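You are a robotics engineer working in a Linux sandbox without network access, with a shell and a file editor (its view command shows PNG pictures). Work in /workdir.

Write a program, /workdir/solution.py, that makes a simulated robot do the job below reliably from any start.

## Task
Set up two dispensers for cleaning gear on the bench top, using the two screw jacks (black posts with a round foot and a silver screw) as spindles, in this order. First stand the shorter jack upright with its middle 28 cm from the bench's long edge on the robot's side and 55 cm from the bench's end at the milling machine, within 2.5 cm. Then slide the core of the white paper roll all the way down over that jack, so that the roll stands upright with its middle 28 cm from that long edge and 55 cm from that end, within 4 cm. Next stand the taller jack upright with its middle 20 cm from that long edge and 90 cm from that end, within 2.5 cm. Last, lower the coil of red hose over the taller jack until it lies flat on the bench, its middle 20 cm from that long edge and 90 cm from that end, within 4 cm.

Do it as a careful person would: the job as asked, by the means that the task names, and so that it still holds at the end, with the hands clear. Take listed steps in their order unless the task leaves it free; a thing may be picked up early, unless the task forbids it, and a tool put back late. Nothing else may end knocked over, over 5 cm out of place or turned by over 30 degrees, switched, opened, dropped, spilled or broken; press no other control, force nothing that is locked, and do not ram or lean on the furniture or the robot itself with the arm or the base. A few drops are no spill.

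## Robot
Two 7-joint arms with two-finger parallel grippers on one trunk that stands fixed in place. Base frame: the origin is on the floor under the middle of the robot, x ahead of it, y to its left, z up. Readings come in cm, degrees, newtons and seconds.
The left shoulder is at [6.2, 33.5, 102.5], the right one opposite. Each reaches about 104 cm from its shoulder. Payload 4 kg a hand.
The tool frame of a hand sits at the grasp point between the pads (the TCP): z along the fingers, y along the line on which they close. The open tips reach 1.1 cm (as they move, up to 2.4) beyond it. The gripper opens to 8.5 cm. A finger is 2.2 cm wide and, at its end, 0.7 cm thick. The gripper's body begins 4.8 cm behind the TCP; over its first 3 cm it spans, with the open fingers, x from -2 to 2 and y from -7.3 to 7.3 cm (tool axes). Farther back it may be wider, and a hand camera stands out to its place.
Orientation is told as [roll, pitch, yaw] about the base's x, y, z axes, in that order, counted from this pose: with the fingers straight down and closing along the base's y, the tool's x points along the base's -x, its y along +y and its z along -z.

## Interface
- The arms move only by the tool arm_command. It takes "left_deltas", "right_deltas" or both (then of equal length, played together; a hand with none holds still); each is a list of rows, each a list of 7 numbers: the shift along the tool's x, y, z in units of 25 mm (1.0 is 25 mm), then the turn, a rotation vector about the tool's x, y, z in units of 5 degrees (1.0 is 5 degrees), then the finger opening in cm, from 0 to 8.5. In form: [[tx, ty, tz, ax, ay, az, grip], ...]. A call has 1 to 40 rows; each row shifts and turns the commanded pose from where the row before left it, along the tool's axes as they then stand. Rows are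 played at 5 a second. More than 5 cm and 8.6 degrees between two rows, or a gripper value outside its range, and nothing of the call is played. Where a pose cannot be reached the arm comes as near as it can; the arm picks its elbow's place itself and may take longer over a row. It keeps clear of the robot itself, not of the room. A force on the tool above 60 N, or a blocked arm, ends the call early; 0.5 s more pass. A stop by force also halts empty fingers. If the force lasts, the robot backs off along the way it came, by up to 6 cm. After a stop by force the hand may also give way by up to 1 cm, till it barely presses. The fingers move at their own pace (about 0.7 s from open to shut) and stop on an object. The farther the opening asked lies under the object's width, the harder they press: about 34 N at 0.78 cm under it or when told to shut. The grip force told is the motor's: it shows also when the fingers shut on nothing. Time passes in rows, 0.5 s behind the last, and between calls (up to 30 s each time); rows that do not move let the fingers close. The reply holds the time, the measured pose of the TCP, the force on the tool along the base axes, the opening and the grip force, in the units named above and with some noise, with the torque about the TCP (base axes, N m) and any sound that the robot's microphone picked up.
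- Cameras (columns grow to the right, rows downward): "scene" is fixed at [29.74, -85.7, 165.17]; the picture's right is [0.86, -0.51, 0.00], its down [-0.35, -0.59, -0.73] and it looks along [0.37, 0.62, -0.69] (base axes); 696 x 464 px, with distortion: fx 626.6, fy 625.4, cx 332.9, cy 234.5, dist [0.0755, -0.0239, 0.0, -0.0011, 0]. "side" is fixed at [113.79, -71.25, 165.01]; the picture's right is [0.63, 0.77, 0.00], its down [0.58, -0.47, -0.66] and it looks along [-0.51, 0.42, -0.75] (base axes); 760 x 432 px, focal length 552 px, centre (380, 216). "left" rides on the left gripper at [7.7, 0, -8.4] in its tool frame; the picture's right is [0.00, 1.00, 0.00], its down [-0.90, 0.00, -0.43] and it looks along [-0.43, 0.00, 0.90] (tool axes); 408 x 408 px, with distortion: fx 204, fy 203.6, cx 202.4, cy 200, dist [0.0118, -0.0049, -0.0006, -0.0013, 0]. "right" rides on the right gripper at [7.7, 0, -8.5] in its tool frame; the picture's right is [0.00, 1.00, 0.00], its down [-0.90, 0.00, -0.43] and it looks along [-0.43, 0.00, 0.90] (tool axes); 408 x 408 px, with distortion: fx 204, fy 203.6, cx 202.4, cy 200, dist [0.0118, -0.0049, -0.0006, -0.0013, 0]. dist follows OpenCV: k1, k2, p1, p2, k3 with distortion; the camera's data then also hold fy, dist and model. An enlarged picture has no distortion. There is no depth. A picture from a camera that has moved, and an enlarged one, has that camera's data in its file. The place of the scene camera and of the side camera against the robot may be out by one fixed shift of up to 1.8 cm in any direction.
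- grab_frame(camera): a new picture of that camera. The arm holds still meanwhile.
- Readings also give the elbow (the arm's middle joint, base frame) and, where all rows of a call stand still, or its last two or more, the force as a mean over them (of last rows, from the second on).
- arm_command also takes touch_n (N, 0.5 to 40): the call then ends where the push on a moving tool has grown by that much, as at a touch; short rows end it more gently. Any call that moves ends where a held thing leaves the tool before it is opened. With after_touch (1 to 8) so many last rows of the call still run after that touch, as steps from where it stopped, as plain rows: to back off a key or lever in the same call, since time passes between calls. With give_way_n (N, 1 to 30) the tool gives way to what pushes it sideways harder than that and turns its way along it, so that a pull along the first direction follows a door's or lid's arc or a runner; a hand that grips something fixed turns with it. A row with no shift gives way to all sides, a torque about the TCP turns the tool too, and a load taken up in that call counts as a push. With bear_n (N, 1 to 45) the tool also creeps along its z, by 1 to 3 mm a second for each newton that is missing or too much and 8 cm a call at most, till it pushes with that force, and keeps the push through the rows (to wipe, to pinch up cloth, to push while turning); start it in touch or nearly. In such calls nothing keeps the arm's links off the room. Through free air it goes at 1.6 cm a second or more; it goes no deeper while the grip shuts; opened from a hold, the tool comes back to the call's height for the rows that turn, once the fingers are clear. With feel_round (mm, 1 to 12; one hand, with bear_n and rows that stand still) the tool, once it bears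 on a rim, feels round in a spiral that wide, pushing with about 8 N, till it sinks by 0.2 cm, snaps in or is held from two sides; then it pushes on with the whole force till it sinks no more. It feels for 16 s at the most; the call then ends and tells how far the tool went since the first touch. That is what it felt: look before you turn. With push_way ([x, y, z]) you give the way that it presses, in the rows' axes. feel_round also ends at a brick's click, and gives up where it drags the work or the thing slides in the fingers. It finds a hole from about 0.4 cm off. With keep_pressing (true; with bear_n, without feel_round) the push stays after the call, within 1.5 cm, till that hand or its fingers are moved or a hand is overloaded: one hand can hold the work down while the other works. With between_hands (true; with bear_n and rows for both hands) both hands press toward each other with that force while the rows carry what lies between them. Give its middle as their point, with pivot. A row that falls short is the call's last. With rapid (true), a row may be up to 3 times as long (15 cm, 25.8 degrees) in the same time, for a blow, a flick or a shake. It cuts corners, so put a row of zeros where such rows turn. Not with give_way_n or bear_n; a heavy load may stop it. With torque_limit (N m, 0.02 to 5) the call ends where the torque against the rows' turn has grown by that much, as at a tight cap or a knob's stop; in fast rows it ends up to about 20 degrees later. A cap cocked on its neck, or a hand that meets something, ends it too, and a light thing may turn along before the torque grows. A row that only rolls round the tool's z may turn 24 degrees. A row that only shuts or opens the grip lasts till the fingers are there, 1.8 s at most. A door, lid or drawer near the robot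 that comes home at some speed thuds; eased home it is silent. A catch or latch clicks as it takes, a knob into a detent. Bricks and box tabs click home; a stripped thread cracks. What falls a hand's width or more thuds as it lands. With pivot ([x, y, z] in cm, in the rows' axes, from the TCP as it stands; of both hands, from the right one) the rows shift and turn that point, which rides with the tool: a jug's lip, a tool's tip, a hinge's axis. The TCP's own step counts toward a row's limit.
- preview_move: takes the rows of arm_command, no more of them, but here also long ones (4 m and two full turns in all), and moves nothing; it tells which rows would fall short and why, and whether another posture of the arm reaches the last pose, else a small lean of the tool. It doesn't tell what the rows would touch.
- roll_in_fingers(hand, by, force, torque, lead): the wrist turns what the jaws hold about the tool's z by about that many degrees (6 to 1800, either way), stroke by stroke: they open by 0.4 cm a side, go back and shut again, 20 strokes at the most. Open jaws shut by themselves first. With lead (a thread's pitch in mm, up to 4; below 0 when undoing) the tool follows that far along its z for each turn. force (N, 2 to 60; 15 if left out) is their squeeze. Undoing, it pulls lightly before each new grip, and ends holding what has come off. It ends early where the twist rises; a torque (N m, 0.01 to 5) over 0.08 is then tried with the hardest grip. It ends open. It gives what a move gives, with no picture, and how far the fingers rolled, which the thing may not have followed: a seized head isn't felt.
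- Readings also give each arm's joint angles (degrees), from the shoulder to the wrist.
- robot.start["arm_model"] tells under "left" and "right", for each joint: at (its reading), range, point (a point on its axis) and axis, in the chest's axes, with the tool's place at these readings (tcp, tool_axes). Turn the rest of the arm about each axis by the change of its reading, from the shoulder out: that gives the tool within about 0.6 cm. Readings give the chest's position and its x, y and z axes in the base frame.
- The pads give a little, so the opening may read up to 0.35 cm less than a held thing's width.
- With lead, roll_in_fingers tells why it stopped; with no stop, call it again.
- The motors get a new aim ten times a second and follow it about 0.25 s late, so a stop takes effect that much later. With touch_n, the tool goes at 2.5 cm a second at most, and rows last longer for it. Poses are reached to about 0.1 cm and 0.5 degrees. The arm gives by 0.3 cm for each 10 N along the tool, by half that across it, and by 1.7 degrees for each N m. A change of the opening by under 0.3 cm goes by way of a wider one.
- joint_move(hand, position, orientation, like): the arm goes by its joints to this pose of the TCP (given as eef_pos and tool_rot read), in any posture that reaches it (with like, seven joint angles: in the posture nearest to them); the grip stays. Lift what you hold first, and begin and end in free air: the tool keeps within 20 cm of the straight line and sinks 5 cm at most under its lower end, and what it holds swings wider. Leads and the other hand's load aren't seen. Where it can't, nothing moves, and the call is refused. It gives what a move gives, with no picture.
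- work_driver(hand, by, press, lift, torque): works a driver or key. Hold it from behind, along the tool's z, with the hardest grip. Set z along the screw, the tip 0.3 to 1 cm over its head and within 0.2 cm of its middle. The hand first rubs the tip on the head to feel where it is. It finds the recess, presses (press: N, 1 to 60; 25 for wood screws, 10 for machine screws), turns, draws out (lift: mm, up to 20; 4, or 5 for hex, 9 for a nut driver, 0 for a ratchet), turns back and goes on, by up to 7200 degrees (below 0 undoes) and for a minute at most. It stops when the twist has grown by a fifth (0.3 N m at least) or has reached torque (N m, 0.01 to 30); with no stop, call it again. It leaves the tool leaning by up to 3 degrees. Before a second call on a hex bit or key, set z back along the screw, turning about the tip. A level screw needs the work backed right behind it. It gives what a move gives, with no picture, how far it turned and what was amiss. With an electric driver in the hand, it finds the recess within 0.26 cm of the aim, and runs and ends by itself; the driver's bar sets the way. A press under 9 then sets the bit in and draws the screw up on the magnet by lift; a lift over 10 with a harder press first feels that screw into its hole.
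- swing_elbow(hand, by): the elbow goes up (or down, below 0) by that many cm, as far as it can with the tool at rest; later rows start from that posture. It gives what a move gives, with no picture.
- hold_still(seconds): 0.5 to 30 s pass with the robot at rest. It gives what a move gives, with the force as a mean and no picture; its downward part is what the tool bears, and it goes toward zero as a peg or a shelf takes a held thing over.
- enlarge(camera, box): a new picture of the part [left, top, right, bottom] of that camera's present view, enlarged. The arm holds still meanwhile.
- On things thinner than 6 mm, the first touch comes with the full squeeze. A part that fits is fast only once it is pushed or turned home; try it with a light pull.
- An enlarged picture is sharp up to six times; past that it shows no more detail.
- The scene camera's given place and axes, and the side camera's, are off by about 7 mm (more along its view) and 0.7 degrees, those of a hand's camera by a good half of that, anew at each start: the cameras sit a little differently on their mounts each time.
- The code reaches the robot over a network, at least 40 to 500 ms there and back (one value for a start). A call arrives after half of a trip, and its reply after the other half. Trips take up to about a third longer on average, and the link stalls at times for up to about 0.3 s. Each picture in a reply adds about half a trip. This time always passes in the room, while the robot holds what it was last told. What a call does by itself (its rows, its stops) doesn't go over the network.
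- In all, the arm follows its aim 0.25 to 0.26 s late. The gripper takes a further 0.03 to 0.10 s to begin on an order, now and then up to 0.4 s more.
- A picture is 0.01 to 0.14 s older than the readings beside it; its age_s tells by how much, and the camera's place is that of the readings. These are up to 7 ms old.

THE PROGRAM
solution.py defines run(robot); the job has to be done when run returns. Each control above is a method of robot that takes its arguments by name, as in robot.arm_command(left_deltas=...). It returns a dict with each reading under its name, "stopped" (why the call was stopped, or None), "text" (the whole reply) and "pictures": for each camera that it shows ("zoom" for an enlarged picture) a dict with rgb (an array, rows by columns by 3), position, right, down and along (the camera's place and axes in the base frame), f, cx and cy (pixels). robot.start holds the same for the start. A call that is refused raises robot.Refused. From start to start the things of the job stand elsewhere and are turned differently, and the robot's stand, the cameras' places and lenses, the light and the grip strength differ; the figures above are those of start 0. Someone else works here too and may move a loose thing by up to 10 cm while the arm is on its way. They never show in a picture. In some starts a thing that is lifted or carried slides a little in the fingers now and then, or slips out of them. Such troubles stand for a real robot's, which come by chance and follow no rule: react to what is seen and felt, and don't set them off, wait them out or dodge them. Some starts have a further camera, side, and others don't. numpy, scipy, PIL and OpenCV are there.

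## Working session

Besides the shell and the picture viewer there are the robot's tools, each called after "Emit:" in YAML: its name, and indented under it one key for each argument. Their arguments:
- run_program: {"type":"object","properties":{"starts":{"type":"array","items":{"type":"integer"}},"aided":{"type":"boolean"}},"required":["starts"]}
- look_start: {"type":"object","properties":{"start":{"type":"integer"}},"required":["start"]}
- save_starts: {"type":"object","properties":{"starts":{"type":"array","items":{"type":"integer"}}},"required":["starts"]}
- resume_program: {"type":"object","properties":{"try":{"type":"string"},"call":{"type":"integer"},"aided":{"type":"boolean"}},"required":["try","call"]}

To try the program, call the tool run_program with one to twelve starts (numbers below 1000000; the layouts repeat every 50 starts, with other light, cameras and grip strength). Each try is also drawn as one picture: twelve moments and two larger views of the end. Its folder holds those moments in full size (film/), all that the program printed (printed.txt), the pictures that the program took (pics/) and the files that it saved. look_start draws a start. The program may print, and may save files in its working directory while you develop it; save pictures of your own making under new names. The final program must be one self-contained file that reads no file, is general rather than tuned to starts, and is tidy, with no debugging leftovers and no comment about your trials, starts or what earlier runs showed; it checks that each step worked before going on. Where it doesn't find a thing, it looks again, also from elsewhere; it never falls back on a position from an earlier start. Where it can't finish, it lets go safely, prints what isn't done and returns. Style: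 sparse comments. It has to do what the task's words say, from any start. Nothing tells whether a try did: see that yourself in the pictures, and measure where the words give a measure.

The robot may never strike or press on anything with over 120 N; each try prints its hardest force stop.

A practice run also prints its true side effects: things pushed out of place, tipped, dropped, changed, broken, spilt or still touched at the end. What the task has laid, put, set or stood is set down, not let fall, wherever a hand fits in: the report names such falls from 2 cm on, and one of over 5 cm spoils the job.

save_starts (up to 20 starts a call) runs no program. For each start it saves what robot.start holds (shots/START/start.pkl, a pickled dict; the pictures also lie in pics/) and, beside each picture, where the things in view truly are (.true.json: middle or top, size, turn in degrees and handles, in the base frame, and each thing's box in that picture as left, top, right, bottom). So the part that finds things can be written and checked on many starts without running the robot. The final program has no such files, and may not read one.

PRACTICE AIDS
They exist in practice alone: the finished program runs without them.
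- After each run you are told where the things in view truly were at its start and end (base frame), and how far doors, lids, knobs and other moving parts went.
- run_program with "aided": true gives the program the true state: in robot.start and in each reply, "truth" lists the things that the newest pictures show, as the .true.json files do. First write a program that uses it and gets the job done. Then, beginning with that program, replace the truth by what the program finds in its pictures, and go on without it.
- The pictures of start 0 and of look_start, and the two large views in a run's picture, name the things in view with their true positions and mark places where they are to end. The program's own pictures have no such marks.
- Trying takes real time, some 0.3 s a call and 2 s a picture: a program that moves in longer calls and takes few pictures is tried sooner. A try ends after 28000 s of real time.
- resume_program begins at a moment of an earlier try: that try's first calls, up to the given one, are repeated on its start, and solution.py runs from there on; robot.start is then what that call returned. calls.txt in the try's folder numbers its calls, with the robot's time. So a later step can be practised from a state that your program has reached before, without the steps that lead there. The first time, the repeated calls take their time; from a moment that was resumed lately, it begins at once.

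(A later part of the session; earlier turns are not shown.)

View /workdir/runs/032_start224/film.png

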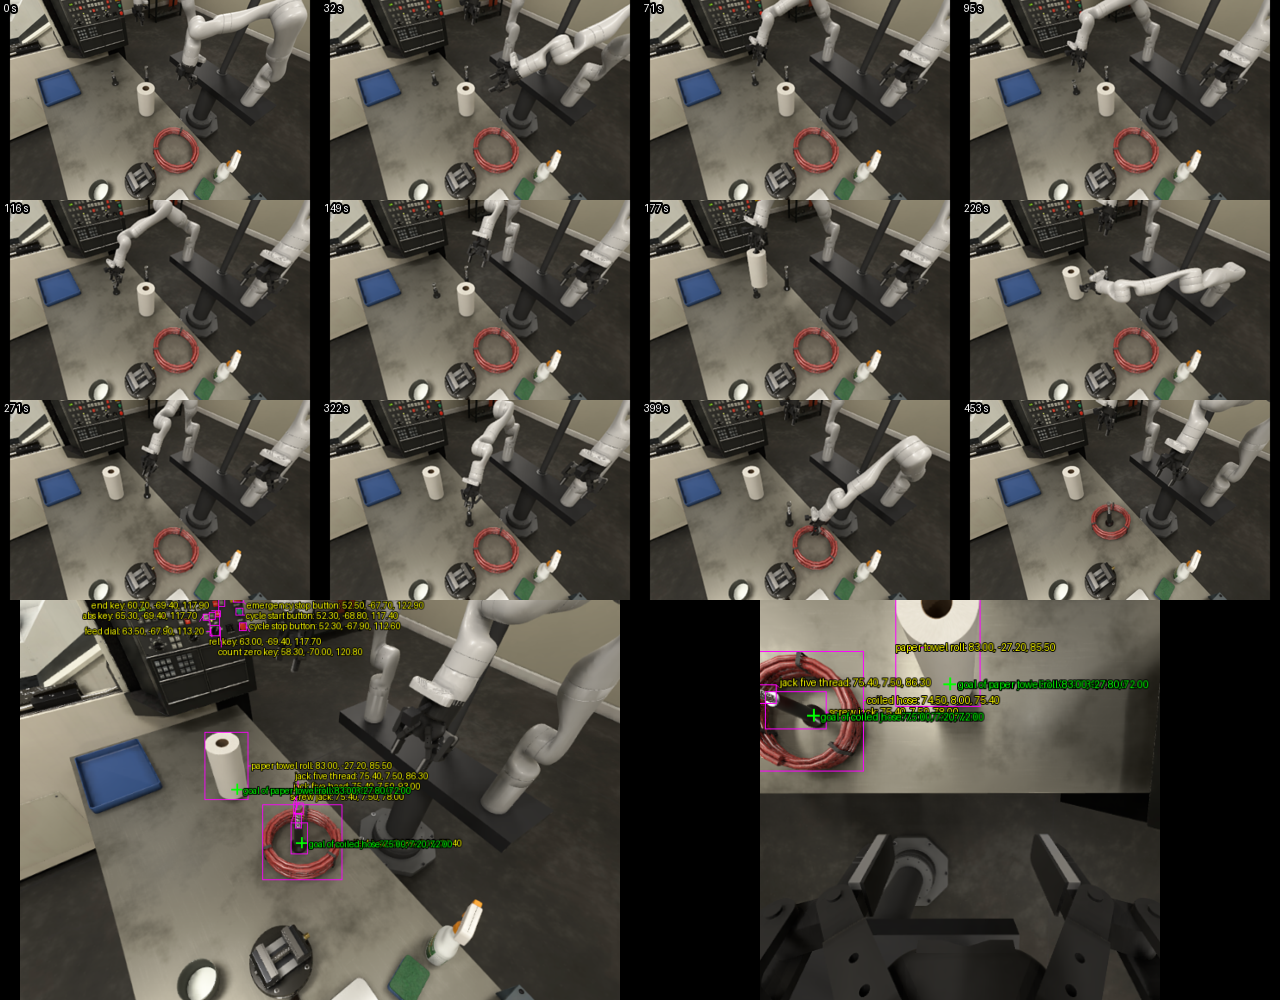

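Emit:
run_program:
  starts: [1004,2010,3016,4021,5025,6031,7035,8040,9041,10045,11049,12028]

```text
start 1004: the program ran to its end; ended at 431 s after 221 calls; force stops 0; side effects: none; picture: runs/033_start1004/film.png
truly, at the start (base frame, cm): screw jack middle [85.8, -34.3, 75.6], turned -176.0 degrees; steel bench top top [81.5, 0.0, 72.0], turned -180.0 degrees; paper towel roll middle [78.4, -16.4, 83.5], turned -78.0 degrees; screw jack middle [84.2, 1.5, 78.0], turned -20.0 degrees; coiled hose middle [68.6, 27.5, 75.4], turned -79.0 degrees; jack five head middle [84.2, 1.5, 93.0], turned to -0.0 degrees (shut 0.0, open 3600.0); degreaser bottle trigger middle [58.1, 54.0, 90.0], turned to -0.0 degrees (shut 0.0, open 20.0); jack five thread middle [84.2, 1.5, 86.3], slid to -0.0 (shut 0.0, open 2.0); jack three head middle [85.8, -34.3, 84.0], turned to -0.0 degrees (shut 0.0, open 3600.0); jack three thread middle [85.8, -34.3, 79.3], slid to -0.0 (shut 0.0, open 2.0); degreaser bottle middle [61.0, 55.0, 83.2], turned 20.0 degrees; cycle stop button middle [52.3, -67.9, 112.6], slid to -0.0 (shut 0.0, open 0.4)
truly, at the end (base frame, cm): screw jack middle [83.0, -28.1, 75.6], turned -119.0 degrees; steel bench top top [81.5, 0.0, 72.0], turned -180.0 degrees; paper towel roll middle [82.7, -27.8, 85.5], turned -89.0 degrees; screw jack middle [75.6, 6.9, 78.0], turned -3.0 degrees; coiled hose middle [76.3, 8.2, 75.4], turned -66.0 degrees; jack five head middle [75.6, 6.9, 93.0], turned to 2.6 degrees (shut 0.0, open 3600.0); cycle stop button middle [52.3, -67.9, 112.6], slid to -0.0 (shut 0.0, open 0.4); feed dial middle [63.5, -67.9, 113.2], turned to 30.0 degrees (shut -90.0, open 90.0); degreaser bottle trigger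 middle [58.1, 54.0, 90.0], turned to -0.0 degrees (shut 0.0, open 20.0); jack five thread middle [75.6, 6.9, 86.3], slid to 0.0 (shut 0.0, open 2.0); end key middle [60.7, -69.4, 117.9], slid to -0.0 (shut 0.0, open 0.2); count zero key middle [58.3, -70.0, 120.8], slid to -0.0 (shut 0.0, open 0.2); hold key middle [60.6, -70.0, 120.8], slid to -0.0 (shut 0.0, open 0.2); jack three head middle [83.0, -28.1, 84.0], turned to 0.0 degrees (shut 0.0, open 3600.0); a lock key middle [60.3, -70.6, 123.7], slid to -0.0 (shut 0.0, open 0.2); program eighteen key middle [75.3, -67.7, 102.2], slid to -0.0 (shut 0.0, open 0.2)
truly, parts that move: jack five head turns from 0 (shut) to 3600 (open) degrees: -0 at the start, -0 to 2.6 on the way, 2.6 at the end; degreaser bottle trigger turns from 0 (shut) to 20 (open) degrees: -0 at the start, -0 to -0 on the way, -0 at the end; jack five thread slides from 0 (shut) to 20 (open) mm: -0 at the start, -0 to -0 on the way, 0 at the end; jack three head turns from 0 (shut) to 3600 (open) degrees: -0 at the start, -0 to -0 on the way, 0 at the end; jack three thread slides from 0 (shut) to 20 (open) mm: -0 at the start, -0 to -0 on the way, 0 at the end; cycle stop button slides from 0 (shut) to 4 (open) mm: -0 at the start, -0 to -0 on the way, -0 at the end; feed dial turns from -90 (shut) to 90 (open) degrees: 30 at the start, 30 to 30 on the way, 30 at the end; end key slides from 0 (shut) to 2 (open) mm: -0 at the start, -0 to -0 on the way, -0 at the end
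Trying again: the short jack isn't where it was
Trying again: the load touched something
Trying again: the load touched something

start 2010: the program ran to its end; ended at 393 s after 180 calls; force stops 0; side effects: none; picture: runs/033_start2010/film.png
truly, at the start (base frame, cm): screw jack middle [81.7, -31.2, 75.6], turned 81.0 degrees; steel bench top top [81.5, 5.0, 72.0], turned -180.0 degrees; paper towel roll middle [80.5, 12.4, 83.5], turned -3.0 degrees; screw jack middle [58.3, -9.6, 78.0], turned -36.0 degrees; coiled hose middle [68.4, 35.0, 75.4], turned -169.0 degrees; cycle stop button middle [52.3, -62.9, 112.6], slid to -0.0 (shut 0.0, open 0.4); cycle start button middle [52.3, -63.8, 117.4], slid to -0.0 (shut 0.0, open 0.4); feed dial middle [63.5, -62.9, 113.2], turned to 30.0 degrees (shut -90.0, open 90.0); end key middle [60.7, -64.4, 117.9], slid to -0.0 (shut 0.0, open 0.2); rel key middle [63.0, -64.4, 117.7], slid to -0.0 (shut 0.0, open 0.2); jack five head middle [58.3, -9.6, 93.0], turned to -0.0 degrees (shut 0.0, open 3600.0); abs key middle [65.3, -64.4, 117.7], slid to -0.0 (shut 0.0, open 0.2); tilt key middle [64.9, -64.9, 120.6], slid to -0.0 (shut 0.0, open 0.2); jack five thread middle [58.3, -9.6, 86.3], slid to -0.0 (shut 0.0, open 2.0); c two-seventy key middle [67.2, -64.9, 120.6], slid to -0.0 (shut 0.0, open 0.2); mode dial middle [72.0, -62.8, 112.8], turned to 60.0 degrees (shut -60.0, open 60.0)
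truly, at the end (base frame, cm): screw jack middle [83.1, -22.8, 75.6], turned 88.0 degrees; steel bench top top [81.5, 5.0, 72.0], turned -180.0 degrees; paper towel roll middle [83.3, -22.7, 85.5], turned -28.0 degrees; screw jack middle [75.1, 11.8, 78.0], turned -14.0 degrees; coiled hose middle [75.5, 12.8, 75.4], turned -162.0 degrees; jack five head middle [75.1, 11.8, 93.0], turned to 0.4 degrees (shut 0.0, open 3600.0); cycle stop button middle [52.3, -62.9, 112.6], slid to -0.0 (shut 0.0, open 0.4); cycle start button middle [52.3, -63.8, 117.4], slid to -0.0 (shut 0.0, open 0.4); feed dial middle [63.5, -62.9, 113.2], turned to 30.0 degrees (shut -90.0, open 90.0); end key middle [60.7, -64.4, 117.9], slid to -0.0 (shut 0.0, open 0.2); rel key middle [63.0, -64.4, 117.7], slid to -0.0 (shut 0.0, open 0.2); abs key middle [65.3, -64.4, 117.7], slid to -0.0 (shut 0.0, open 0.2); tilt key middle [64.9, -64.9, 120.6], slid to -0.0 (shut 0.0, open 0.2); jack five thread middle [75.1, 11.8, 86.3], slid to 0.0 (shut 0.0, open 2.0); mode dial middle [72.0, -62.8, 112.8], turned to 60.0 degrees (shut -60.0, open 60.0); c two-seventy key middle [67.2, -64.9, 120.6], slid to -0.0 (shut 0.0, open 0.2)
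truly, parts that move: cycle stop button slides from 0 (shut) to 4 (open) mm: -0 at the start, -0 to -0 on the way, -0 at the end; cycle start button slides from 0 (shut) to 4 (open) mm: -0 at the start, -0 to -0 on the way, -0 at the end; feed dial turns from -90 (shut) to 90 (open) degrees: 30 at the start, 30 to 30 on the way, 30 at the end; end key slides from 0 (shut) to 2 (open) mm: -0 at the start, -0 to -0 on the way, -0 at the end; rel key slides from 0 (shut) to 2 (open) mm: -0 at the start, -0 to -0 on the way, -0 at the end; jack five head turns from 0 (shut) to 3600 (open) degrees: -0 at the start, -0 to 0.4 on the way, 0.4 at the end; abs key slides from 0 (shut) to 2 (open) mm: -0 at the start, -0 to -0 on the way, -0 at the end; tilt key slides from 0 (shut) to 2 (open) mm: -0 at the start, -0 to -0 on the way, -0 at the end

start 3016: the program ran to its end; ended at 367 s after 174 calls; force stops 0; side effects: none; picture: runs/033_start3016/film.png
truly, at the start (base frame, cm): screw jack middle [62.9, -43.8, 75.6], turned -153.0 degrees; steel bench top top [76.5, -5.0, 72.0], turned 180.0 degrees; paper towel roll middle [59.9, -18.9, 83.5], turned 26.0 degrees; screw jack middle [55.4, -3.6, 78.0], turned 169.0 degrees; coiled hose middle [66.5, 26.1, 75.4], turned -76.0 degrees; jack five head middle [55.4, -3.6, 93.0], turned to -0.0 degrees (shut 0.0, open 3600.0); jack five thread middle [55.4, -3.6, 86.3], slid to -0.0 (shut 0.0, open 2.0); jack three head middle [62.9, -43.8, 84.0], turned to -0.0 degrees (shut 0.0, open 3600.0); jack three thread middle [62.9, -43.8, 79.3], slid to -0.0 (shut 0.0, open 2.0); mode dial middle [67.0, -72.8, 112.8], turned to 60.0 degrees (shut -60.0, open 60.0); program fifteen key middle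 [70.3, -72.7, 104.5], slid to -0.0 (shut 0.0, open 0.2); program twelve key middle [70.3, -72.8, 106.8], slid to -0.0 (shut 0.0, open 0.2); program eighteen key middle [70.3, -72.7, 102.2], slid to -0.0 (shut 0.0, open 0.2); program fourteen key middle [72.3, -72.7, 104.5], slid to -0.0 (shut 0.0, open 0.2); program eleven key middle [72.3, -72.8, 106.8], slid to -0.0 (shut 0.0, open 0.2); program seventeen key middle [72.3, -72.7, 102.2], slid to -0.0 (shut 0.0, open 0.2)
truly, at the end (base frame, cm): screw jack middle [78.0, -33.2, 75.6], turned -141.0 degrees; steel bench top top [76.5, -5.0, 72.0], turned 180.0 degrees; paper towel roll middle [78.2, -32.9, 85.5], turned 10.0 degrees; screw jack middle [70.2, 2.1, 78.0], turned 169.0 degrees; coiled hose middle [70.0, 3.0, 75.4], turned -71.0 degrees; jack five head middle [70.2, 2.1, 93.0], turned to 0.2 degrees (shut 0.0, open 3600.0); degreaser bottle trigger middle [53.1, 48.9, 90.0], turned to -0.0 degrees (shut 0.0, open 20.0); jack three head middle [78.0, -33.2, 84.0], turned to 0.2 degrees (shut 0.0, open 3600.0); jack five thread middle [70.2, 2.1, 86.3], slid to 0.0 (shut 0.0, open 2.0); jack three thread middle [78.0, -33.2, 79.3], slid to 0.0 (shut 0.0, open 2.0); degreaser bottle middle [56.0, 50.0, 83.2], turned 20.0 degrees; mode dial middle [67.0, -72.8, 112.8], turned to 60.0 degrees (shut -60.0, open 60.0)
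truly, parts that move: jack five head turns from 0 (shut) to 3600 (open) degrees: -0 at the start, -0 to 0.9 on the way, 0.2 at the end; jack five thread slides from 0 (shut) to 20 (open) mm: -0 at the start, -0 to -0 on the way, 0 at the end; jack three head turns from 0 (shut) to 3600 (open) degrees: -0 at the start, -0 to 0.2 on the way, 0.2 at the end; jack three thread slides from 0 (shut) to 20 (open) mm: -0 at the start, -0 to -0 on the way, 0 at the end; mode dial turns from -60 (shut) to 60 (open) degrees: 60 at the start, 60 to 60 on the way, 60 at the end; program fifteen key slides from 0 (shut) to 2 (open) mm: -0 at the start, -0 to -0 on the way, -0 at the end; program twelve key slides from 0 (shut) to 2 (open) mm: -0 at the start, -0 to -0 on the way, -0 at the end; program eighteen key slides from 0 (shut) to 2 (open) mm: -0 at the start, -0 to -0 on the way, -0 at the end
Trying again: the short jack isn't where it was

start 4021: the program ran to its end; ended at 324 s after 151 calls; force stops 0; side effects: none; picture: runs/033_start4021/film.png
truly, at the start (base frame, cm): screw jack middle [69.2, -26.6, 75.6], turned 143.0 degrees; steel bench top top [76.5, 0.0, 72.0], turned 180.0 degrees; paper towel roll middle [58.1, -13.9, 83.5], turned -71.0 degrees; screw jack middle [62.1, 13.8, 78.0], turned 176.0 degrees; coiled hose middle [61.5, 32.5, 75.4], turned -4.0 degrees; jack five head middle [62.1, 13.8, 93.0], turned to -0.0 degrees (shut 0.0, open 3600.0); jack five thread middle [62.1, 13.8, 86.3], slid to -0.0 (shut 0.0, open 2.0); jack three head middle [69.2, -26.6, 84.0], turned to -0.0 degrees (shut 0.0, open 3600.0); jack three thread middle [69.2, -26.6, 79.3], slid to -0.0 (shut 0.0, open 2.0); degreaser bottle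 trigger middle [53.1, 53.9, 90.0], turned to -0.0 degrees (shut 0.0, open 20.0)
truly, at the end (base frame, cm): screw jack middle [78.3, -28.1, 75.6], turned 141.0 degrees; steel bench top top [76.5, 0.0, 72.0], turned 180.0 degrees; paper towel roll middle [77.7, -28.0, 85.5], turned -89.0 degrees; screw jack middle [70.1, 7.1, 78.0], turned 175.0 degrees; coiled hose middle [69.5, 8.5, 75.4], turned 2.0 degrees; jack five head middle [70.1, 7.1, 93.0], turned to 2.4 degrees (shut 0.0, open 3600.0); jack five thread middle [70.1, 7.1, 86.3], slid to 0.0 (shut 0.0, open 2.0); jack three head middle [78.3, -28.1, 84.0], turned to 0.1 degrees (shut 0.0, open 3600.0); degreaser bottle trigger middle [53.1, 53.9, 90.0], turned to -0.0 degrees (shut 0.0, open 20.0); program fifteen key middle [70.3, -67.7, 104.5], slid to -0.0 (shut 0.0, open 0.2); jack three thread middle [78.3, -28.1, 79.3], slid to 0.0 (shut 0.0, open 2.0); program eighteen key middle [70.3, -67.7, 102.2], slid to -0.0 (shut 0.0, open 0.2); program fourteen key middle [72.3, -67.7, 104.5], slid to -0.0 (shut 0.0, open 0.2); program seventeen key middle [72.3, -67.7, 102.2], slid to -0.0 (shut 0.0, open 0.2); program thirteen key middle [74.4, -67.7, 104.5], slid to -0.0 (shut 0.0, open 0.2); program sixteen key middle [74.4, -67.7, 102.2], slid to -0.0 (shut 0.0, open 0.2)
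truly, parts that move: jack five head turns from 0 (shut) to 3600 (open) degrees: -0 at the start, -0 to 2.4 on the way, 2.4 at the end; jack five thread slides from 0 (shut) to 20 (open) mm: -0 at the start, -0 to -0 on the way, 0 at the end; jack three head turns from 0 (shut) to 3600 (open) degrees: -0 at the start, -0 to 0.1 on the way, 0.1 at the end; jack three thread slides from 0 (shut) to 20 (open) mm: -0 at the start, -0 to -0 on the way, 0 at the end; degreaser bottle trigger turns from 0 (shut) to 20 (open) degrees: -0 at the start, -0 to -0 on the way, -0 at the end; program fifteen key slides from 0 (shut) to 2 (open) mm: -0 at the start, -0 to -0 on the way, -0 at the end; program eighteen key slides from 0 (shut) to 2 (open) mm: -0 at the start, -0 to -0 on the way, -0 at the end; program fourteen key slides from 0 (shut) to 2 (open) mm: -0 at the start, -0 to -0 on the way, -0 at the end

start 5025: the program ran to its end; ended at 610 s after 315 calls; force stops 0; side effects: none; picture: runs/033_start5025/film.png
truly, at the start (base frame, cm): screw jack middle [71.0, -41.9, 75.6], turned 100.0 degrees; steel bench top top [76.5, 0.0, 72.0], turned -180.0 degrees; paper towel roll middle [59.4, -15.1, 83.5], turned 52.0 degrees; screw jack middle [53.2, -1.2, 78.0], turned -62.0 degrees; coiled hose middle [61.5, 34.9, 75.4], turned -94.0 degrees; jack five head middle [53.2, -1.2, 93.0], turned to -0.0 degrees (shut 0.0, open 3600.0); jack five thread middle [53.2, -1.2, 86.3], slid to -0.0 (shut 0.0, open 2.0); jack three head middle [71.0, -41.9, 84.0], turned to -0.0 degrees (shut 0.0, open 3600.0); jack three thread middle [71.0, -41.9, 79.3], slid to -0.0 (shut 0.0, open 2.0); degreaser bottle trigger middle [53.1, 54.0, 90.0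], turned to -0.0 degrees (shut 0.0, open 20.0)
truly, at the end (base frame, cm): screw jack middle [78.1, -27.7, 75.6], turned 105.0 degrees; steel bench top top [76.5, 0.0, 72.0], turned -180.0 degrees; paper towel roll middle [78.2, -27.3, 85.5], turned 34.0 degrees; screw jack middle [70.2, 7.1, 78.0], turned -63.0 degrees; coiled hose middle [71.0, 6.9, 75.4], turned -75.0 degrees; jack five head middle [70.2, 7.1, 93.0], turned to 0.5 degrees (shut 0.0, open 3600.0); jack five thread middle [70.2, 7.1, 86.3], slid to 0.0 (shut 0.0, open 2.0); jack three head middle [78.1, -27.7, 84.0], turned to -0.0 degrees (shut 0.0, open 3600.0); degreaser bottle trigger middle [53.1, 54.0, 90.0], turned to -0.0 degrees (shut 0.0, open 20.0); jack three thread middle [78.1, -27.7, 79.3], slid to -0.0 (shut 0.0, open 2.0); program eighteen key middle [70.3, -67.7, 102.2], slid to -0.0 (shut 0.0, open 0.2); program fourteen key middle [72.3, -67.7, 104.5], slid to -0.0 (shut 0.0, open 0.2); program seventeen key middle [72.3, -67.7, 102.2], slid to -0.0 (shut 0.0, open 0.2); program thirteen key middle [74.4, -67.7, 104.5], slid to -0.0 (shut 0.0, open 0.2); program sixteen key middle [74.4, -67.7, 102.2], slid to -0.0 (shut 0.0, open 0.2)
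truly, parts that move: jack five head turns from 0 (shut) to 3600 (open) degrees: -0 at the start, -0 to 0.9 on the way, 0.5 at the end; jack five thread slides from 0 (shut) to 20 (open) mm: -0 at the start, -0 to -0 on the way, 0 at the end; jack three head turns from 0 (shut) to 3600 (open) degrees: -0 at the start, -0 to -0 on the way, -0 at the end; jack three thread slides from 0 (shut) to 20 (open) mm: -0 at the start, -0 to -0 on the way, -0 at the end; degreaser bottle trigger turns from 0 (shut) to 20 (open) degrees: -0 at the start, -0 to -0 on the way, -0 at the end; program eighteen key slides from 0 (shut) to 2 (open) mm: -0 at the start, -0 to -0 on the way, -0 at the end; program fourteen key slides from 0 (shut) to 2 (open) mm: -0 at the start, -0 to -0 on the way, -0 at the end; program seventeen key slides from 0 (shut) to 2 (open) mm: -0 at the start, -0 to -0 on the way, -0 at the end
Trying again: the short jack isn't where it was
Trying again: the right arm can't follow its path
Trying again: the load touched something
Trying again: the load touched something
Trying again: the load touched something

start 6031: the program ran to its end; ended at 391 s after 181 calls; force stops 0; side effects: none; picture: runs/033_start6031/film.png
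truly, at the start (base frame, cm): screw jack middle [73.6, -27.5, 75.6], turned -64.0 degrees; steel bench top top [81.5, -5.0, 72.0], turned 180.0 degrees; paper towel roll middle [75.2, -9.5, 83.5], turned 8.0 degrees; screw jack middle [60.8, -9.9, 78.0], turned -18.0 degrees; coiled hose middle [70.1, 26.1, 75.4], turned -103.0 degrees; jack five head middle [60.8, -9.9, 93.0], turned to -0.0 degrees (shut 0.0, open 3600.0); jack three head middle [73.6, -27.5, 84.0], turned to -0.0 degrees (shut 0.0, open 3600.0); jack five thread middle [60.8, -9.9, 86.3], slid to -0.0 (shut 0.0, open 2.0); jack three thread middle [73.6, -27.5, 79.3], slid to -0.0 (shut 0.0, open 2.0); degreaser bottle trigger middle [58.1, 48.9, 90.0], turned to -0.0 degrees (shut 0.0, open 20.0)
truly, at the end (base frame, cm): screw jack middle [83.1, -33.0, 75.6], turned -70.0 degrees; steel bench top top [81.5, -5.0, 72.0], turned 180.0 degrees; paper towel roll middle [82.7, -32.5, 85.4], turned -14.0 degrees; screw jack middle [75.2, 2.2, 78.0], turned -13.0 degrees; coiled hose middle [73.8, 3.1, 75.4], turned -93.0 degrees; degreaser bottle trigger middle [58.1, 48.9, 90.0], turned to -0.0 degrees (shut 0.0, open 20.0); jack five head middle [75.2, 2.2, 93.0], turned to 0.1 degrees (shut 0.0, open 3600.0); jack five thread middle [75.2, 2.2, 86.3], slid to 0.0 (shut 0.0, open 2.0); jack three head middle [83.1, -33.0, 84.0], turned to -0.0 degrees (shut 0.0, open 3600.0); degreaser bottle middle [61.0, 50.0, 83.2], turned 20.0 degrees
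truly, parts that move: jack five head turns from 0 (shut) to 3600 (open) degrees: -0 at the start, -0 to 0.2 on the way, 0.1 at the end; jack three head turns from 0 (shut) to 3600 (open) degrees: -0 at the start, -0 to -0 on the way, -0 at the end; jack five thread slides from 0 (shut) to 20 (open) mm: -0 at the start, -0 to -0 on the way, 0 at the end; jack three thread slides from 0 (shut) to 20 (open) mm: -0 at the start, -0 to -0 on the way, -0 at the end; degreaser bottle trigger turns from 0 (shut) to 20 (open) degrees: -0 at the start, -0 to -0 on the way, -0 at the end; vice two front jaw slides from 0 (shut) to 12 (open) mm: 6.1 at the start, 6.1 to 6.1 on the way, 6.1 at the end; program fifteen key slides from 0 (shut) to 2 (open) mm: -0 at the start, -0 to -0 on the way, -0 at the end; program eighteen key slides from 0 (shut) to 2 (open) mm: -0 at the start, -0 to -0 on the way, -0 at the end
Trying again: the short jack isn't where it was

start 7035: the program ran to its end; ended at 349 s after 171 calls; force stops 0; side effects: none; picture: runs/033_start7035/film.png
truly, at the start (base frame, cm): screw jack middle [81.2, -33.6, 75.6], turned 17.0 degrees; steel bench top top [76.5, 5.0, 72.0], turned 180.0 degrees; paper towel roll middle [58.2, 10.4, 83.5], turned 154.0 degrees; screw jack middle [57.1, -7.3, 78.0], turned -68.0 degrees; coiled hose middle [61.8, 35.7, 75.4], turned 87.0 degrees; cycle stop button middle [47.3, -62.9, 112.6], slid to -0.0 (shut 0.0, open 0.4); jack five head middle [57.1, -7.3, 93.0], turned to -0.0 degrees (shut 0.0, open 3600.0); jack five thread middle [57.1, -7.3, 86.3], slid to -0.0 (shut 0.0, open 2.0); feed dial middle [58.5, -62.9, 113.2], turned to 30.0 degrees (shut -90.0, open 90.0); rel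 key middle [58.0, -64.4, 117.7], slid to -0.0 (shut 0.0, open 0.2); abs key middle [60.3, -64.4, 117.7], slid to -0.0 (shut 0.0, open 0.2); inch key middle [64.9, -64.3, 117.5], slid to -0.0 (shut 0.0, open 0.2); mode dial middle [67.0, -62.8, 112.8], turned to 60.0 degrees (shut -60.0, open 60.0); alarm off key middle [67.2, -64.3, 117.5], slid to -0.0 (shut 0.0, open 0.2); degreaser bottle trigger middle [53.1, 58.9, 90.0], turned to -0.0 degrees (shut 0.0, open 20.0); mm key middle [69.5, -64.4, 117.5], slid to -0.0 (shut 0.0, open 0.2)
truly, at the end (base frame, cm): screw jack middle [78.0, -22.8, 75.6], turned 26.0 degrees; steel bench top top [76.5, 5.0, 72.0], turned 180.0 degrees; paper towel roll middle [77.7, -22.3, 85.4], turned 122.0 degrees; screw jack middle [70.3, 12.1, 78.0], turned -60.0 degrees; coiled hose middle [70.7, 12.1, 75.4], turned 88.0 degrees; jack five head middle [70.3, 12.1, 93.0], turned to 2.1 degrees (shut 0.0, open 3600.0); feed dial middle [58.5, -62.9, 113.2], turned to 30.0 degrees (shut -90.0, open 90.0); cycle stop button middle [47.3, -62.9, 112.6], slid to -0.0 (shut 0.0, open 0.4); jack five thread middle [70.3, 12.1, 86.3], slid to 0.0 (shut 0.0, open 2.0); rel key middle [58.0, -64.4, 117.7], slid to -0.0 (shut 0.0, open 0.2); abs key middle [60.3, -64.4, 117.7], slid to -0.0 (shut 0.0, open 0.2); mode dial middle [67.0, -62.8, 112.8], turned to 60.0 degrees (shut -60.0, open 60.0); inch key middle [64.9, -64.3, 117.5], slid to -0.0 (shut 0.0, open 0.2); alarm off key middle [67.2, -64.3, 117.5], slid to -0.0 (shut 0.0, open 0.2); mm key middle [69.5, -64.4, 117.5], slid to -0.0 (shut 0.0, open 0.2); t six key middle [72.5, -63.1, 111.1], slid to -0.0 (shut 0.0, open 0.2)
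truly, parts that move: cycle stop button slides from 0 (shut) to 4 (open) mm: -0 at the start, -0 to -0 on the way, -0 at the end; jack five head turns from 0 (shut) to 3600 (open) degrees: -0 at the start, -0 to 2.1 on the way, 2.1 at the end; jack five thread slides from 0 (shut) to 20 (open) mm: -0 at the start, -0 to -0 on the way, 0 at the end; feed dial turns from -90 (shut) to 90 (open) degrees: 30 at the start, 30 to 30 on the way, 30 at the end; rel key slides from 0 (shut) to 2 (open) mm: -0 at the start, -0 to -0 on the way, -0 at the end; abs key slides from 0 (shut) to 2 (open) mm: -0 at the start, -0 to -0 on the way, -0 at the end; inch key slides from 0 (shut) to 2 (open) mm: -0 at the start, -0 to -0 on the way, -0 at the end; mode dial turns from -60 (shut) to 60 (open) degrees: 60 at the start, 60 to 60 on the way, 60 at the end
Trying again: the hand met something on its way to the hose coil

start 8040: the program ran to its end; ended at 414 s after 173 calls; force stops 0; side effects: none; picture: runs/033_start8040/film.png
truly, at the start (base frame, cm): screw jack middle [66.4, -42.4, 75.6], turned -162.0 degrees; steel bench top top [76.5, 0.0, 72.0], turned -180.0 degrees; paper towel roll middle [59.7, 8.1, 83.5], turned -180.0 degrees; screw jack middle [55.4, -6.3, 78.0], turned 40.0 degrees; coiled hose middle [70.4, 28.3, 75.4], turned -180.0 degrees; jack five head middle [55.4, -6.3, 93.0], turned to -0.0 degrees (shut 0.0, open 3600.0); jack five thread middle [55.4, -6.3, 86.3], slid to -0.0 (shut 0.0, open 2.0); jack three head middle [66.4, -42.4, 84.0], turned to -0.0 degrees (shut 0.0, open 3600.0); jack three thread middle [66.4, -42.4, 79.3], slid to -0.0 (shut 0.0, open 2.0); degreaser bottle trigger middle [53.1,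 54.0, 90.0], turned to -0.0 degrees (shut 0.0, open 20.0); degreaser bottle middle [56.0, 55.0, 83.2], turned 20.0 degrees; vice two front jaw middle [89.0, 35.0, 80.5], slid to 0.61 (shut 0.0, open 1.2)
truly, at the end (base frame, cm): screw jack middle [78.0, -27.9, 75.6], turned -151.0 degrees; steel bench top top [76.5, 0.0, 72.0], turned -180.0 degrees; paper towel roll middle [77.5, -27.3, 85.4], turned 139.0 degrees; screw jack middle [70.4, 7.1, 78.0], turned 51.0 degrees; coiled hose middle [70.0, 7.3, 75.4], turned -178.0 degrees; jack five head middle [70.4, 7.1, 93.0], turned to 1.2 degrees (shut 0.0, open 3600.0); jack five thread middle [70.4, 7.1, 86.3], slid to 0.0 (shut 0.0, open 2.0); jack three head middle [78.0, -27.9, 84.0], turned to 0.3 degrees (shut 0.0, open 3600.0); degreaser bottle trigger middle [53.1, 54.0, 90.0], turned to -0.0 degrees (shut 0.0, open 20.0); program twelve key middle [70.3, -67.7, 106.8], slid to -0.0 (shut 0.0, open 0.2); program fifteen key middle [70.3, -67.7, 104.5], slid to -0.0 (shut 0.0, open 0.2); t six key middle [72.5, -68.1, 111.1], slid to -0.0 (shut 0.0, open 0.2); program eleven key middle [72.3, -67.7, 106.8], slid to -0.0 (shut 0.0, open 0.2); t four key middle [72.5, -68.5, 113.2], slid to -0.0 (shut 0.0, open 0.2); jack three thread middle [78.0, -27.9, 79.3], slid to 0.0 (shut 0.0, open 2.0); program eighteen key middle [70.3, -67.7, 102.2], slid to -0.0 (shut 0.0, open 0.2)
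truly, parts that move: jack five head turns from 0 (shut) to 3600 (open) degrees: -0 at the start, -0 to 1.2 on the way, 1.2 at the end; jack five thread slides from 0 (shut) to 20 (open) mm: -0 at the start, -0 to -0 on the way, 0 at the end; jack three head turns from 0 (shut) to 3600 (open) degrees: -0 at the start, -0 to 0.3 on the way, 0.3 at the end; jack three thread slides from 0 (shut) to 20 (open) mm: -0 at the start, -0 to -0 on the way, 0 at the end; degreaser bottle trigger turns from 0 (shut) to 20 (open) degrees: -0 at the start, -0 to -0 on the way, -0 at the end; vice two front jaw slides from 0 (shut) to 12 (open) mm: 6.1 at the start, 6.1 to 6.1 on the way, 6.1 at the end; program twelve key slides from 0 (shut) to 2 (open) mm: -0 at the start, -0 to -0 on the way, -0 at the end; program fifteen key slides from 0 (shut) to 2 (open) mm: -0 at the start, -0 to -0 on the way, -0 at the end
Trying again: the short jack isn't where it was

start 9041: the program ran to its end; ended at 372 s after 203 calls; force stops 0; side effects: none; picture: runs/033_start9041/film.png
truly, at the start (base frame, cm): screw jack middle [64.6, -25.5, 75.6], turned -99.0 degrees; steel bench top top [76.5, 0.0, 72.0], turned 180.0 degrees; paper towel roll middle [85.6, -12.8, 83.5], turned 23.0 degrees; screw jack middle [56.6, -17.1, 78.0], turned -135.0 degrees; coiled hose middle [67.2, 30.9, 75.4], turned -12.0 degrees; jack five head middle [56.6, -17.1, 93.0], turned to -0.0 degrees (shut 0.0, open 3600.0); jack five thread middle [56.6, -17.1, 86.3], slid to -0.0 (shut 0.0, open 2.0); jack three head middle [64.6, -25.5, 84.0], turned to -0.0 degrees (shut 0.0, open 3600.0); jack three thread middle [64.6, -25.5, 79.3], slid to -0.0 (shut 0.0, open 2.0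)
truly, at the end (base frame, cm): screw jack middle [78.1, -28.0, 75.6], turned -89.0 degrees; steel bench top top [76.5, 0.0, 72.0], turned 180.0 degrees; paper towel roll middle [77.6, -27.8, 85.5], turned 13.0 degrees; screw jack middle [70.4, 7.1, 78.0], turned -130.0 degrees; coiled hose middle [70.3, 7.3, 75.4], turned -11.0 degrees; jack five head middle [70.4, 7.1, 93.0], turned to 2.0 degrees (shut 0.0, open 3600.0); jack five thread middle [70.4, 7.1, 86.3], slid to 0.0 (shut 0.0, open 2.0); jack three head middle [78.1, -28.0, 84.0], turned to 1.3 degrees (shut 0.0, open 3600.0); degreaser bottle trigger middle [53.1, 53.9, 90.0], turned to -0.0 degrees (shut 0.0, open 20.0); jack three thread middle [78.1, -28.0, 79.3], slid to 0.0 (shut 0.0, open 2.0)
truly, parts that move: jack five head turns from 0 (shut) to 3600 (open) degrees: -0 at the start, -0 to 2 on the way, 2 at the end; jack five thread slides from 0 (shut) to 20 (open) mm: -0 at the start, -0 to -0 on the way, 0 at the end; jack three head turns from 0 (shut) to 3600 (open) degrees: -0 at the start, -0 to 1.3 on the way, 1.3 at the end; jack three thread slides from 0 (shut) to 20 (open) mm: -0 at the start, -0 to -0 on the way, 0 at the end; degreaser bottle trigger turns from 0 (shut) to 20 (open) degrees: -0 at the start, -0 to -0 on the way, -0 at the end; vice two front jaw slides from 0 (shut) to 12 (open) mm: 6.1 at the start, 6.1 to 6.1 on the way, 6.1 at the end; program eighteen key slides from 0 (shut) to 2 (open) mm: -0 at the start, -0 to -0 on the way, -0 at the end; program fifteen key slides from 0 (shut) to 2 (open) mm: -0 at the start, -0 to -0 on the way, -0 at the end
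Trying again: the load touched something

start 10045: the program ran to its end; ended at 441 s after 233 calls; force stops 0; side effects: none; picture: runs/033_start10045/film.png
truly, at the start (base frame, cm): screw jack middle [74.0, -39.3, 75.6], turned 42.0 degrees; steel bench top top [76.5, 5.0, 72.0], turned 180.0 degrees; paper towel roll middle [68.0, 4.8, 83.5], turned 96.0 degrees; screw jack middle [56.0, -0.8, 78.0], turned -105.0 degrees; coiled hose middle [64.4, 33.3, 75.4], turned 13.0 degrees; jack five head middle [56.0, -0.8, 93.0], turned to -0.0 degrees (shut 0.0, open 3600.0); jack five thread middle [56.0, -0.8, 86.3], slid to -0.0 (shut 0.0, open 2.0); cycle stop button middle [47.3, -62.9, 112.6], slid to -0.0 (shut 0.0, open 0.4); degreaser bottle trigger middle [53.1, 58.9, 90.0], turned to -0.0 degrees (shut 0.0, open 20.0); jack three head middle [74.0, -39.3, 84.0], turned to -0.0 degrees (shut 0.0, open 3600.0); feed dial middle [58.5, -62.9, 113.2], turned to 30.0 degrees (shut -90.0, open 90.0); end key middle [55.7, -64.4, 117.9], slid to -0.0 (shut 0.0, open 0.2); jack three thread middle [74.0, -39.3, 79.3], slid to -0.0 (shut 0.0, open 2.0); abs key middle [60.3, -64.4, 117.7], slid to -0.0 (shut 0.0, open 0.2); mode dial middle [67.0, -62.8, 112.8], turned to 60.0 degrees (shut -60.0, open 60.0); degreaser bottle middle [56.0, 60.0, 83.2], turned 20.0 degrees
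truly, at the end (base frame, cm): screw jack middle [77.9, -22.8, 75.6], turned 49.0 degrees; steel bench top top [76.5, 5.0, 72.0], turned 180.0 degrees; paper towel roll middle [77.6, -22.1, 85.4], turned 81.0 degrees; screw jack middle [70.1, 12.2, 78.0], turned -91.0 degrees; coiled hose middle [71.1, 11.2, 75.4], turned 17.0 degrees; jack five head middle [70.1, 12.2, 93.0], turned to 1.5 degrees (shut 0.0, open 3600.0); feed dial middle [58.5, -62.9, 113.2], turned to 30.0 degrees (shut -90.0, open 90.0); cycle stop button middle [47.3, -62.9, 112.6], slid to -0.0 (shut 0.0, open 0.4); jack five thread middle [70.1, 12.2, 86.3], slid to 0.0 (shut 0.0, open 2.0); end key middle [55.7, -64.4, 117.9], slid to -0.0 (shut 0.0, open 0.2); abs key middle [60.3, -64.4, 117.7], slid to -0.0 (shut 0.0, open 0.2); mode dial middle [67.0, -62.8, 112.8], turned to 60.0 degrees (shut -60.0, open 60.0); tilt key middle [59.9, -65.0, 120.6], slid to -0.0 (shut 0.0, open 0.2); inch key middle [64.9, -64.3, 117.5], slid to -0.0 (shut 0.0, open 0.2); c two-seventy key middle [62.2, -65.0, 120.6], slid to -0.0 (shut 0.0, open 0.2); alarm off key middle [67.2, -64.3, 117.5], slid to -0.0 (shut 0.0, open 0.2)
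truly, parts that move: jack five head turns from 0 (shut) to 3600 (open) degrees: -0 at the start, -0 to 1.5 on the way, 1.5 at the end; jack five thread slides from 0 (shut) to 20 (open) mm: -0 at the start, -0 to -0 on the way, 0 at the end; cycle stop button slides from 0 (shut) to 4 (open) mm: -0 at the start, -0 to -0 on the way, -0 at the end; degreaser bottle trigger turns from 0 (shut) to 20 (open) degrees: -0 at the start, -0 to -0 on the way, -0 at the end; jack three head turns from 0 (shut) to 3600 (open) degrees: -0 at the start, -0 to 0.1 on the way, 0.1 at the end; feed dial turns from -90 (shut) to 90 (open) degrees: 30 at the start, 30 to 30 on the way, 30 at the end; end key slides from 0 (shut) to 2 (open) mm: -0 at the start, -0 to -0 on the way, -0 at the end; jack three thread slides from 0 (shut) to 20 (open) mm: -0 at the start, -0 to -0 on the way, 0 at the end
Trying again: the right arm can't follow its path
Trying again: the held thing slipped out
Trying again: the load touched something

start 11049: the program ran to its end; ended at 359 s after 173 calls; force stops 0; side effects: none; picture: runs/033_start11049/film.png
truly, at the start (base frame, cm): screw jack middle [59.7, -46.3, 75.6], turned -165.0 degrees; steel bench top top [76.5, 0.0, 72.0], turned 180.0 degrees; paper towel roll middle [57.9, -16.5, 83.5], turned 67.0 degrees; screw jack middle [57.0, -2.0, 78.0], turned 180.0 degrees; coiled hose middle [60.8, 27.7, 75.4], turned -6.0 degrees; jack five head middle [57.0, -2.0, 93.0], turned to -0.0 degrees (shut 0.0, open 3600.0); jack five thread middle [57.0, -2.0, 86.3], slid to -0.0 (shut 0.0, open 2.0); jack three head middle [59.7, -46.3, 84.0], turned to -0.0 degrees (shut 0.0, open 3600.0); jack three thread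 middle [59.7, -46.3, 79.3], slid to -0.0 (shut 0.0, open 2.0); degreaser bottle trigger middle [53.1, 53.9, 90.0], turned to -0.0 degrees (shut 0.0, open 20.0)
truly, at the end (base frame, cm): screw jack middle [78.2, -27.6, 75.6], turned -137.0 degrees; steel bench top top [76.5, 0.0, 72.0], turned 180.0 degrees; paper towel roll middle [78.3, -27.2, 85.5], turned 52.0 degrees; screw jack middle [70.1, 7.1, 78.0], turned -169.0 degrees; coiled hose middle [70.5, 7.5, 75.4], turned 1.0 degrees; jack five head middle [70.1, 7.1, 93.0], turned to -0.0 degrees (shut 0.0, open 3600.0); jack five thread middle [70.1, 7.1, 86.3], slid to -0.0 (shut 0.0, open 2.0); jack three head middle [78.2, -27.6, 84.0], turned to 2.3 degrees (shut 0.0, open 3600.0); degreaser bottle trigger middle [53.1, 53.9, 90.0], turned to -0.0 degrees (shut 0.0, open 20.0); program fifteen key middle [70.3, -67.7, 104.5], slid to -0.0 (shut 0.0, open 0.2); jack three thread middle [78.2, -27.6, 79.3], slid to 0.0 (shut 0.0, open 2.0); program eighteen key middle [70.3, -67.7, 102.2], slid to -0.0 (shut 0.0, open 0.2); program fourteen key middle [72.3, -67.7, 104.5], slid to -0.0 (shut 0.0, open 0.2); program seventeen key middle [72.3, -67.7, 102.2], slid to -0.0 (shut 0.0, open 0.2); program thirteen key middle [74.4, -67.7, 104.5], slid to -0.0 (shut 0.0, open 0.2); program sixteen key middle [74.4, -67.7, 102.2], slid to -0.0 (shut 0.0, open 0.2)
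truly, parts that move: jack five head turns from 0 (shut) to 3600 (open) degrees: -0 at the start, -0 to 0.1 on the way, -0 at the end; jack five thread slides from 0 (shut) to 20 (open) mm: -0 at the start, -0 to -0 on the way, -0 at the end; jack three head turns from 0 (shut) to 3600 (open) degrees: -0 at the start, -0 to 2.3 on the way, 2.3 at the end; jack three thread slides from 0 (shut) to 20 (open) mm: -0 at the start, -0 to -0 on the way, 0 at the end; degreaser bottle trigger turns from 0 (shut) to 20 (open) degrees: -0 at the start, -0 to -0 on the way, -0 at the end; program fifteen key slides from 0 (shut) to 2 (open) mm: -0 at the start, -0 to -0 on the way, -0 at the end; program eighteen key slides from 0 (shut) to 2 (open) mm: -0 at the start, -0 to -0 on the way, -0 at the end; program fourteen key slides from 0 (shut) to 2 (open) mm: -0 at the start, -0 to -0 on the way, -0 at the end
Trying again: the short jack isn't where it was

start 12028: the program ran to its end; ended at 357 s after 170 calls; force stops 0; side effects: none; picture: runs/033_start12028/film.png
truly, at the start (base frame, cm): screw jack middle [65.7, -29.5, 75.6], turned -173.0 degrees; steel bench top top [76.5, 0.0, 72.0], turned 180.0 degrees; paper towel roll middle [68.8, -14.7, 83.5], turned -164.0 degrees; screw jack middle [55.9, 7.6, 78.0], turned 105.0 degrees; coiled hose middle [64.1, 27.6, 75.4], turned -9.0 degrees; jack five head middle [55.9, 7.6, 93.0], turned to -0.0 degrees (shut 0.0, open 3600.0); jack five thread middle [55.9, 7.6, 86.3], slid to -0.0 (shut 0.0, open 2.0); jack three head middle [65.7, -29.5, 84.0], turned to -0.0 degrees (shut 0.0, open 3600.0); jack three thread middle [65.7, -29.5, 79.3], slid to -0.0 (shut 0.0, open 2.0);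 degreaser bottle trigger middle [53.1, 53.9, 90.0], turned to -0.0 degrees (shut 0.0, open 20.0); degreaser bottle middle [56.0, 55.0, 83.2], turned 20.0 degrees
truly, at the end (base frame, cm): screw jack middle [78.1, -28.1, 75.6], turned -143.0 degrees; steel bench top top [76.5, 0.0, 72.0], turned 180.0 degrees; paper towel roll middle [78.3, -27.8, 85.5], turned -178.0 degrees; screw jack middle [70.2, 7.0, 78.0], turned 111.0 degrees; coiled hose middle [70.0, 6.7, 75.4], turned -10.0 degrees; jack five head middle [70.2, 7.0, 93.0], turned to 5.9 degrees (shut 0.0, open 3600.0); jack five thread middle [70.2, 7.0, 86.3], slid to 0.0 (shut 0.0, open 2.0); jack three head middle [78.1, -28.1, 84.0], turned to -0.0 degrees (shut 0.0, open 3600.0); degreaser bottle trigger middle [53.1, 53.9, 90.0], turned to -0.0 degrees (shut 0.0, open 20.0); jack three thread middle [78.1, -28.1, 79.3], slid to -0.0 (shut 0.0, open 2.0)
truly, parts that move: jack five head turns from 0 (shut) to 3600 (open) degrees: -0 at the start, -0 to 6 on the way, 5.9 at the end; jack five thread slides from 0 (shut) to 20 (open) mm: -0 at the start, -0 to -0 on the way, 0 at the end; jack three head turns from 0 (shut) to 3600 (open) degrees: -0 at the start, -0 to -0 on the way, -0 at the end; jack three thread slides from 0 (shut) to 20 (open) mm: -0 at the start, -0 to -0 on the way, -0 at the end; degreaser bottle trigger turns from 0 (shut) to 20 (open) degrees: -0 at the start, -0 to -0 on the way, -0 at the end; vice two front jaw slides from 0 (shut) to 12 (open) mm: 6.1 at the start, 6.1 to 6.1 on the way, 6.1 at the end; axis dial turns from -90 (shut) to 90 (open) degrees: 90 at the start, 90 to 90 on the way, 90 at the end; program eighteen key slides from 0 (shut) to 2 (open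) mm: -0 at the start, -0 to -0 on the way, -0 at the end
Trying again: the hand met something on its way to the hose coil
```

View /workdir/runs/033_start10045/film.png

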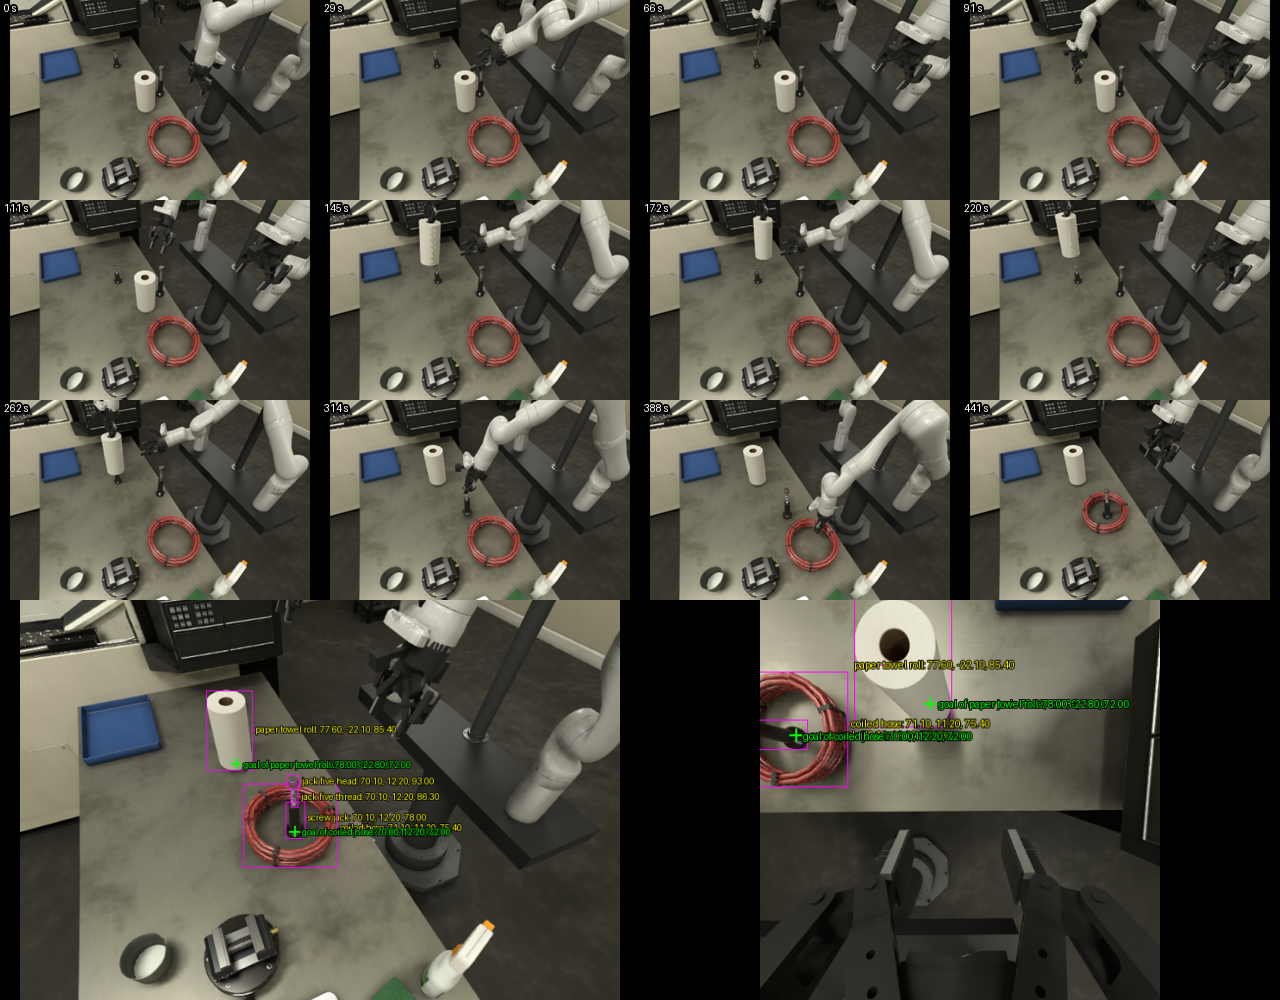

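```bash
cd /workdir && md5sum solution.py dev/final_candidate.py runs/033_start10045/solution.py runs/032_start200/solution.py; cat runs/032*/printed.txt runs/033*/printed.txt | sort | uniq -c; for m in "load touched" "isn't where" "hand met" "can't follow" "slipped"; do echo "$m: $(grep -l "$m" runs/032*/printed.txt runs/033*/printed.txt | wc -l)"; done; for s in 7035 12028; do ls runs/033_start$s/pics | grep png | tail -16 | tr '\n' ' '; echo; done; grep -c . runs/033_start10045/calls.txt; ls runs/033_start10045/pics | grep png | tr '\n' ' '
```

```text
18dec9bfddca71c7afe5e5c3e1e1ffad  solution.py
18dec9bfddca71c7afe5e5c3e1e1ffad  dev/final_candidate.py
18dec9bfddca71c7afe5e5c3e1e1ffad  runs/033_start10045/solution.py
18dec9bfddca71c7afe5e5c3e1e1ffad  runs/032_start200/solution.py
      2 Trying again: the hand met something on its way to the hose coil
      1 Trying again: the held thing slipped out
     19 Trying again: the load touched something
      2 Trying again: the right arm can't follow its path
     10 Trying again: the short jack isn't where it was
load touched: 10
isn't where: 10
hand met: 2
can't follow: 2
slipped: 1
113_right.png 114_left.png 119_left.png 122_left.png 127_left.png 142_right.png 143_left.png 148_left.png 153_left.png 164_right.png 165_left.png 170_left.png 173_left.png 178_left.png 200_right.png 201_left.png 
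113_right.png 114_left.png 119_left.png 123_left.png 127_left.png 142_right.png 143_left.png 149_left.png 153_left.png 164_right.png 165_left.png 171_left.png 174_left.png 178_left.png 200_right.png 201_left.png 
233
000_left.png 000_right.png 000_scene.png 000_side.png 009_right.png 010_left.png 016_left.png 022_right.png 025_right.png 029_right.png 033_right.png 037_right.png 042_right.png 059_right.png 060_left.png 066_right.png 071_right.png 076_right.png 089_left.png 092_left.png 093_right.png 100_left.png 103_left.png 104_right.png 118_right.png 119_left.png 125_right.png 129_right.png 134_right.png 145_left.png 148_left.png 150_right.png 156_left.png 159_left.png 160_right.png 175_right.png 176_left.png 182_left.png 185_left.png 189_left.png 203_right.png 204_left.png 210_left.png 214_left.png 218_left.png 233_right.png 234_left.png 239_left.png 242_left.png 246_left.png 268_right.png 269_left.png 
```

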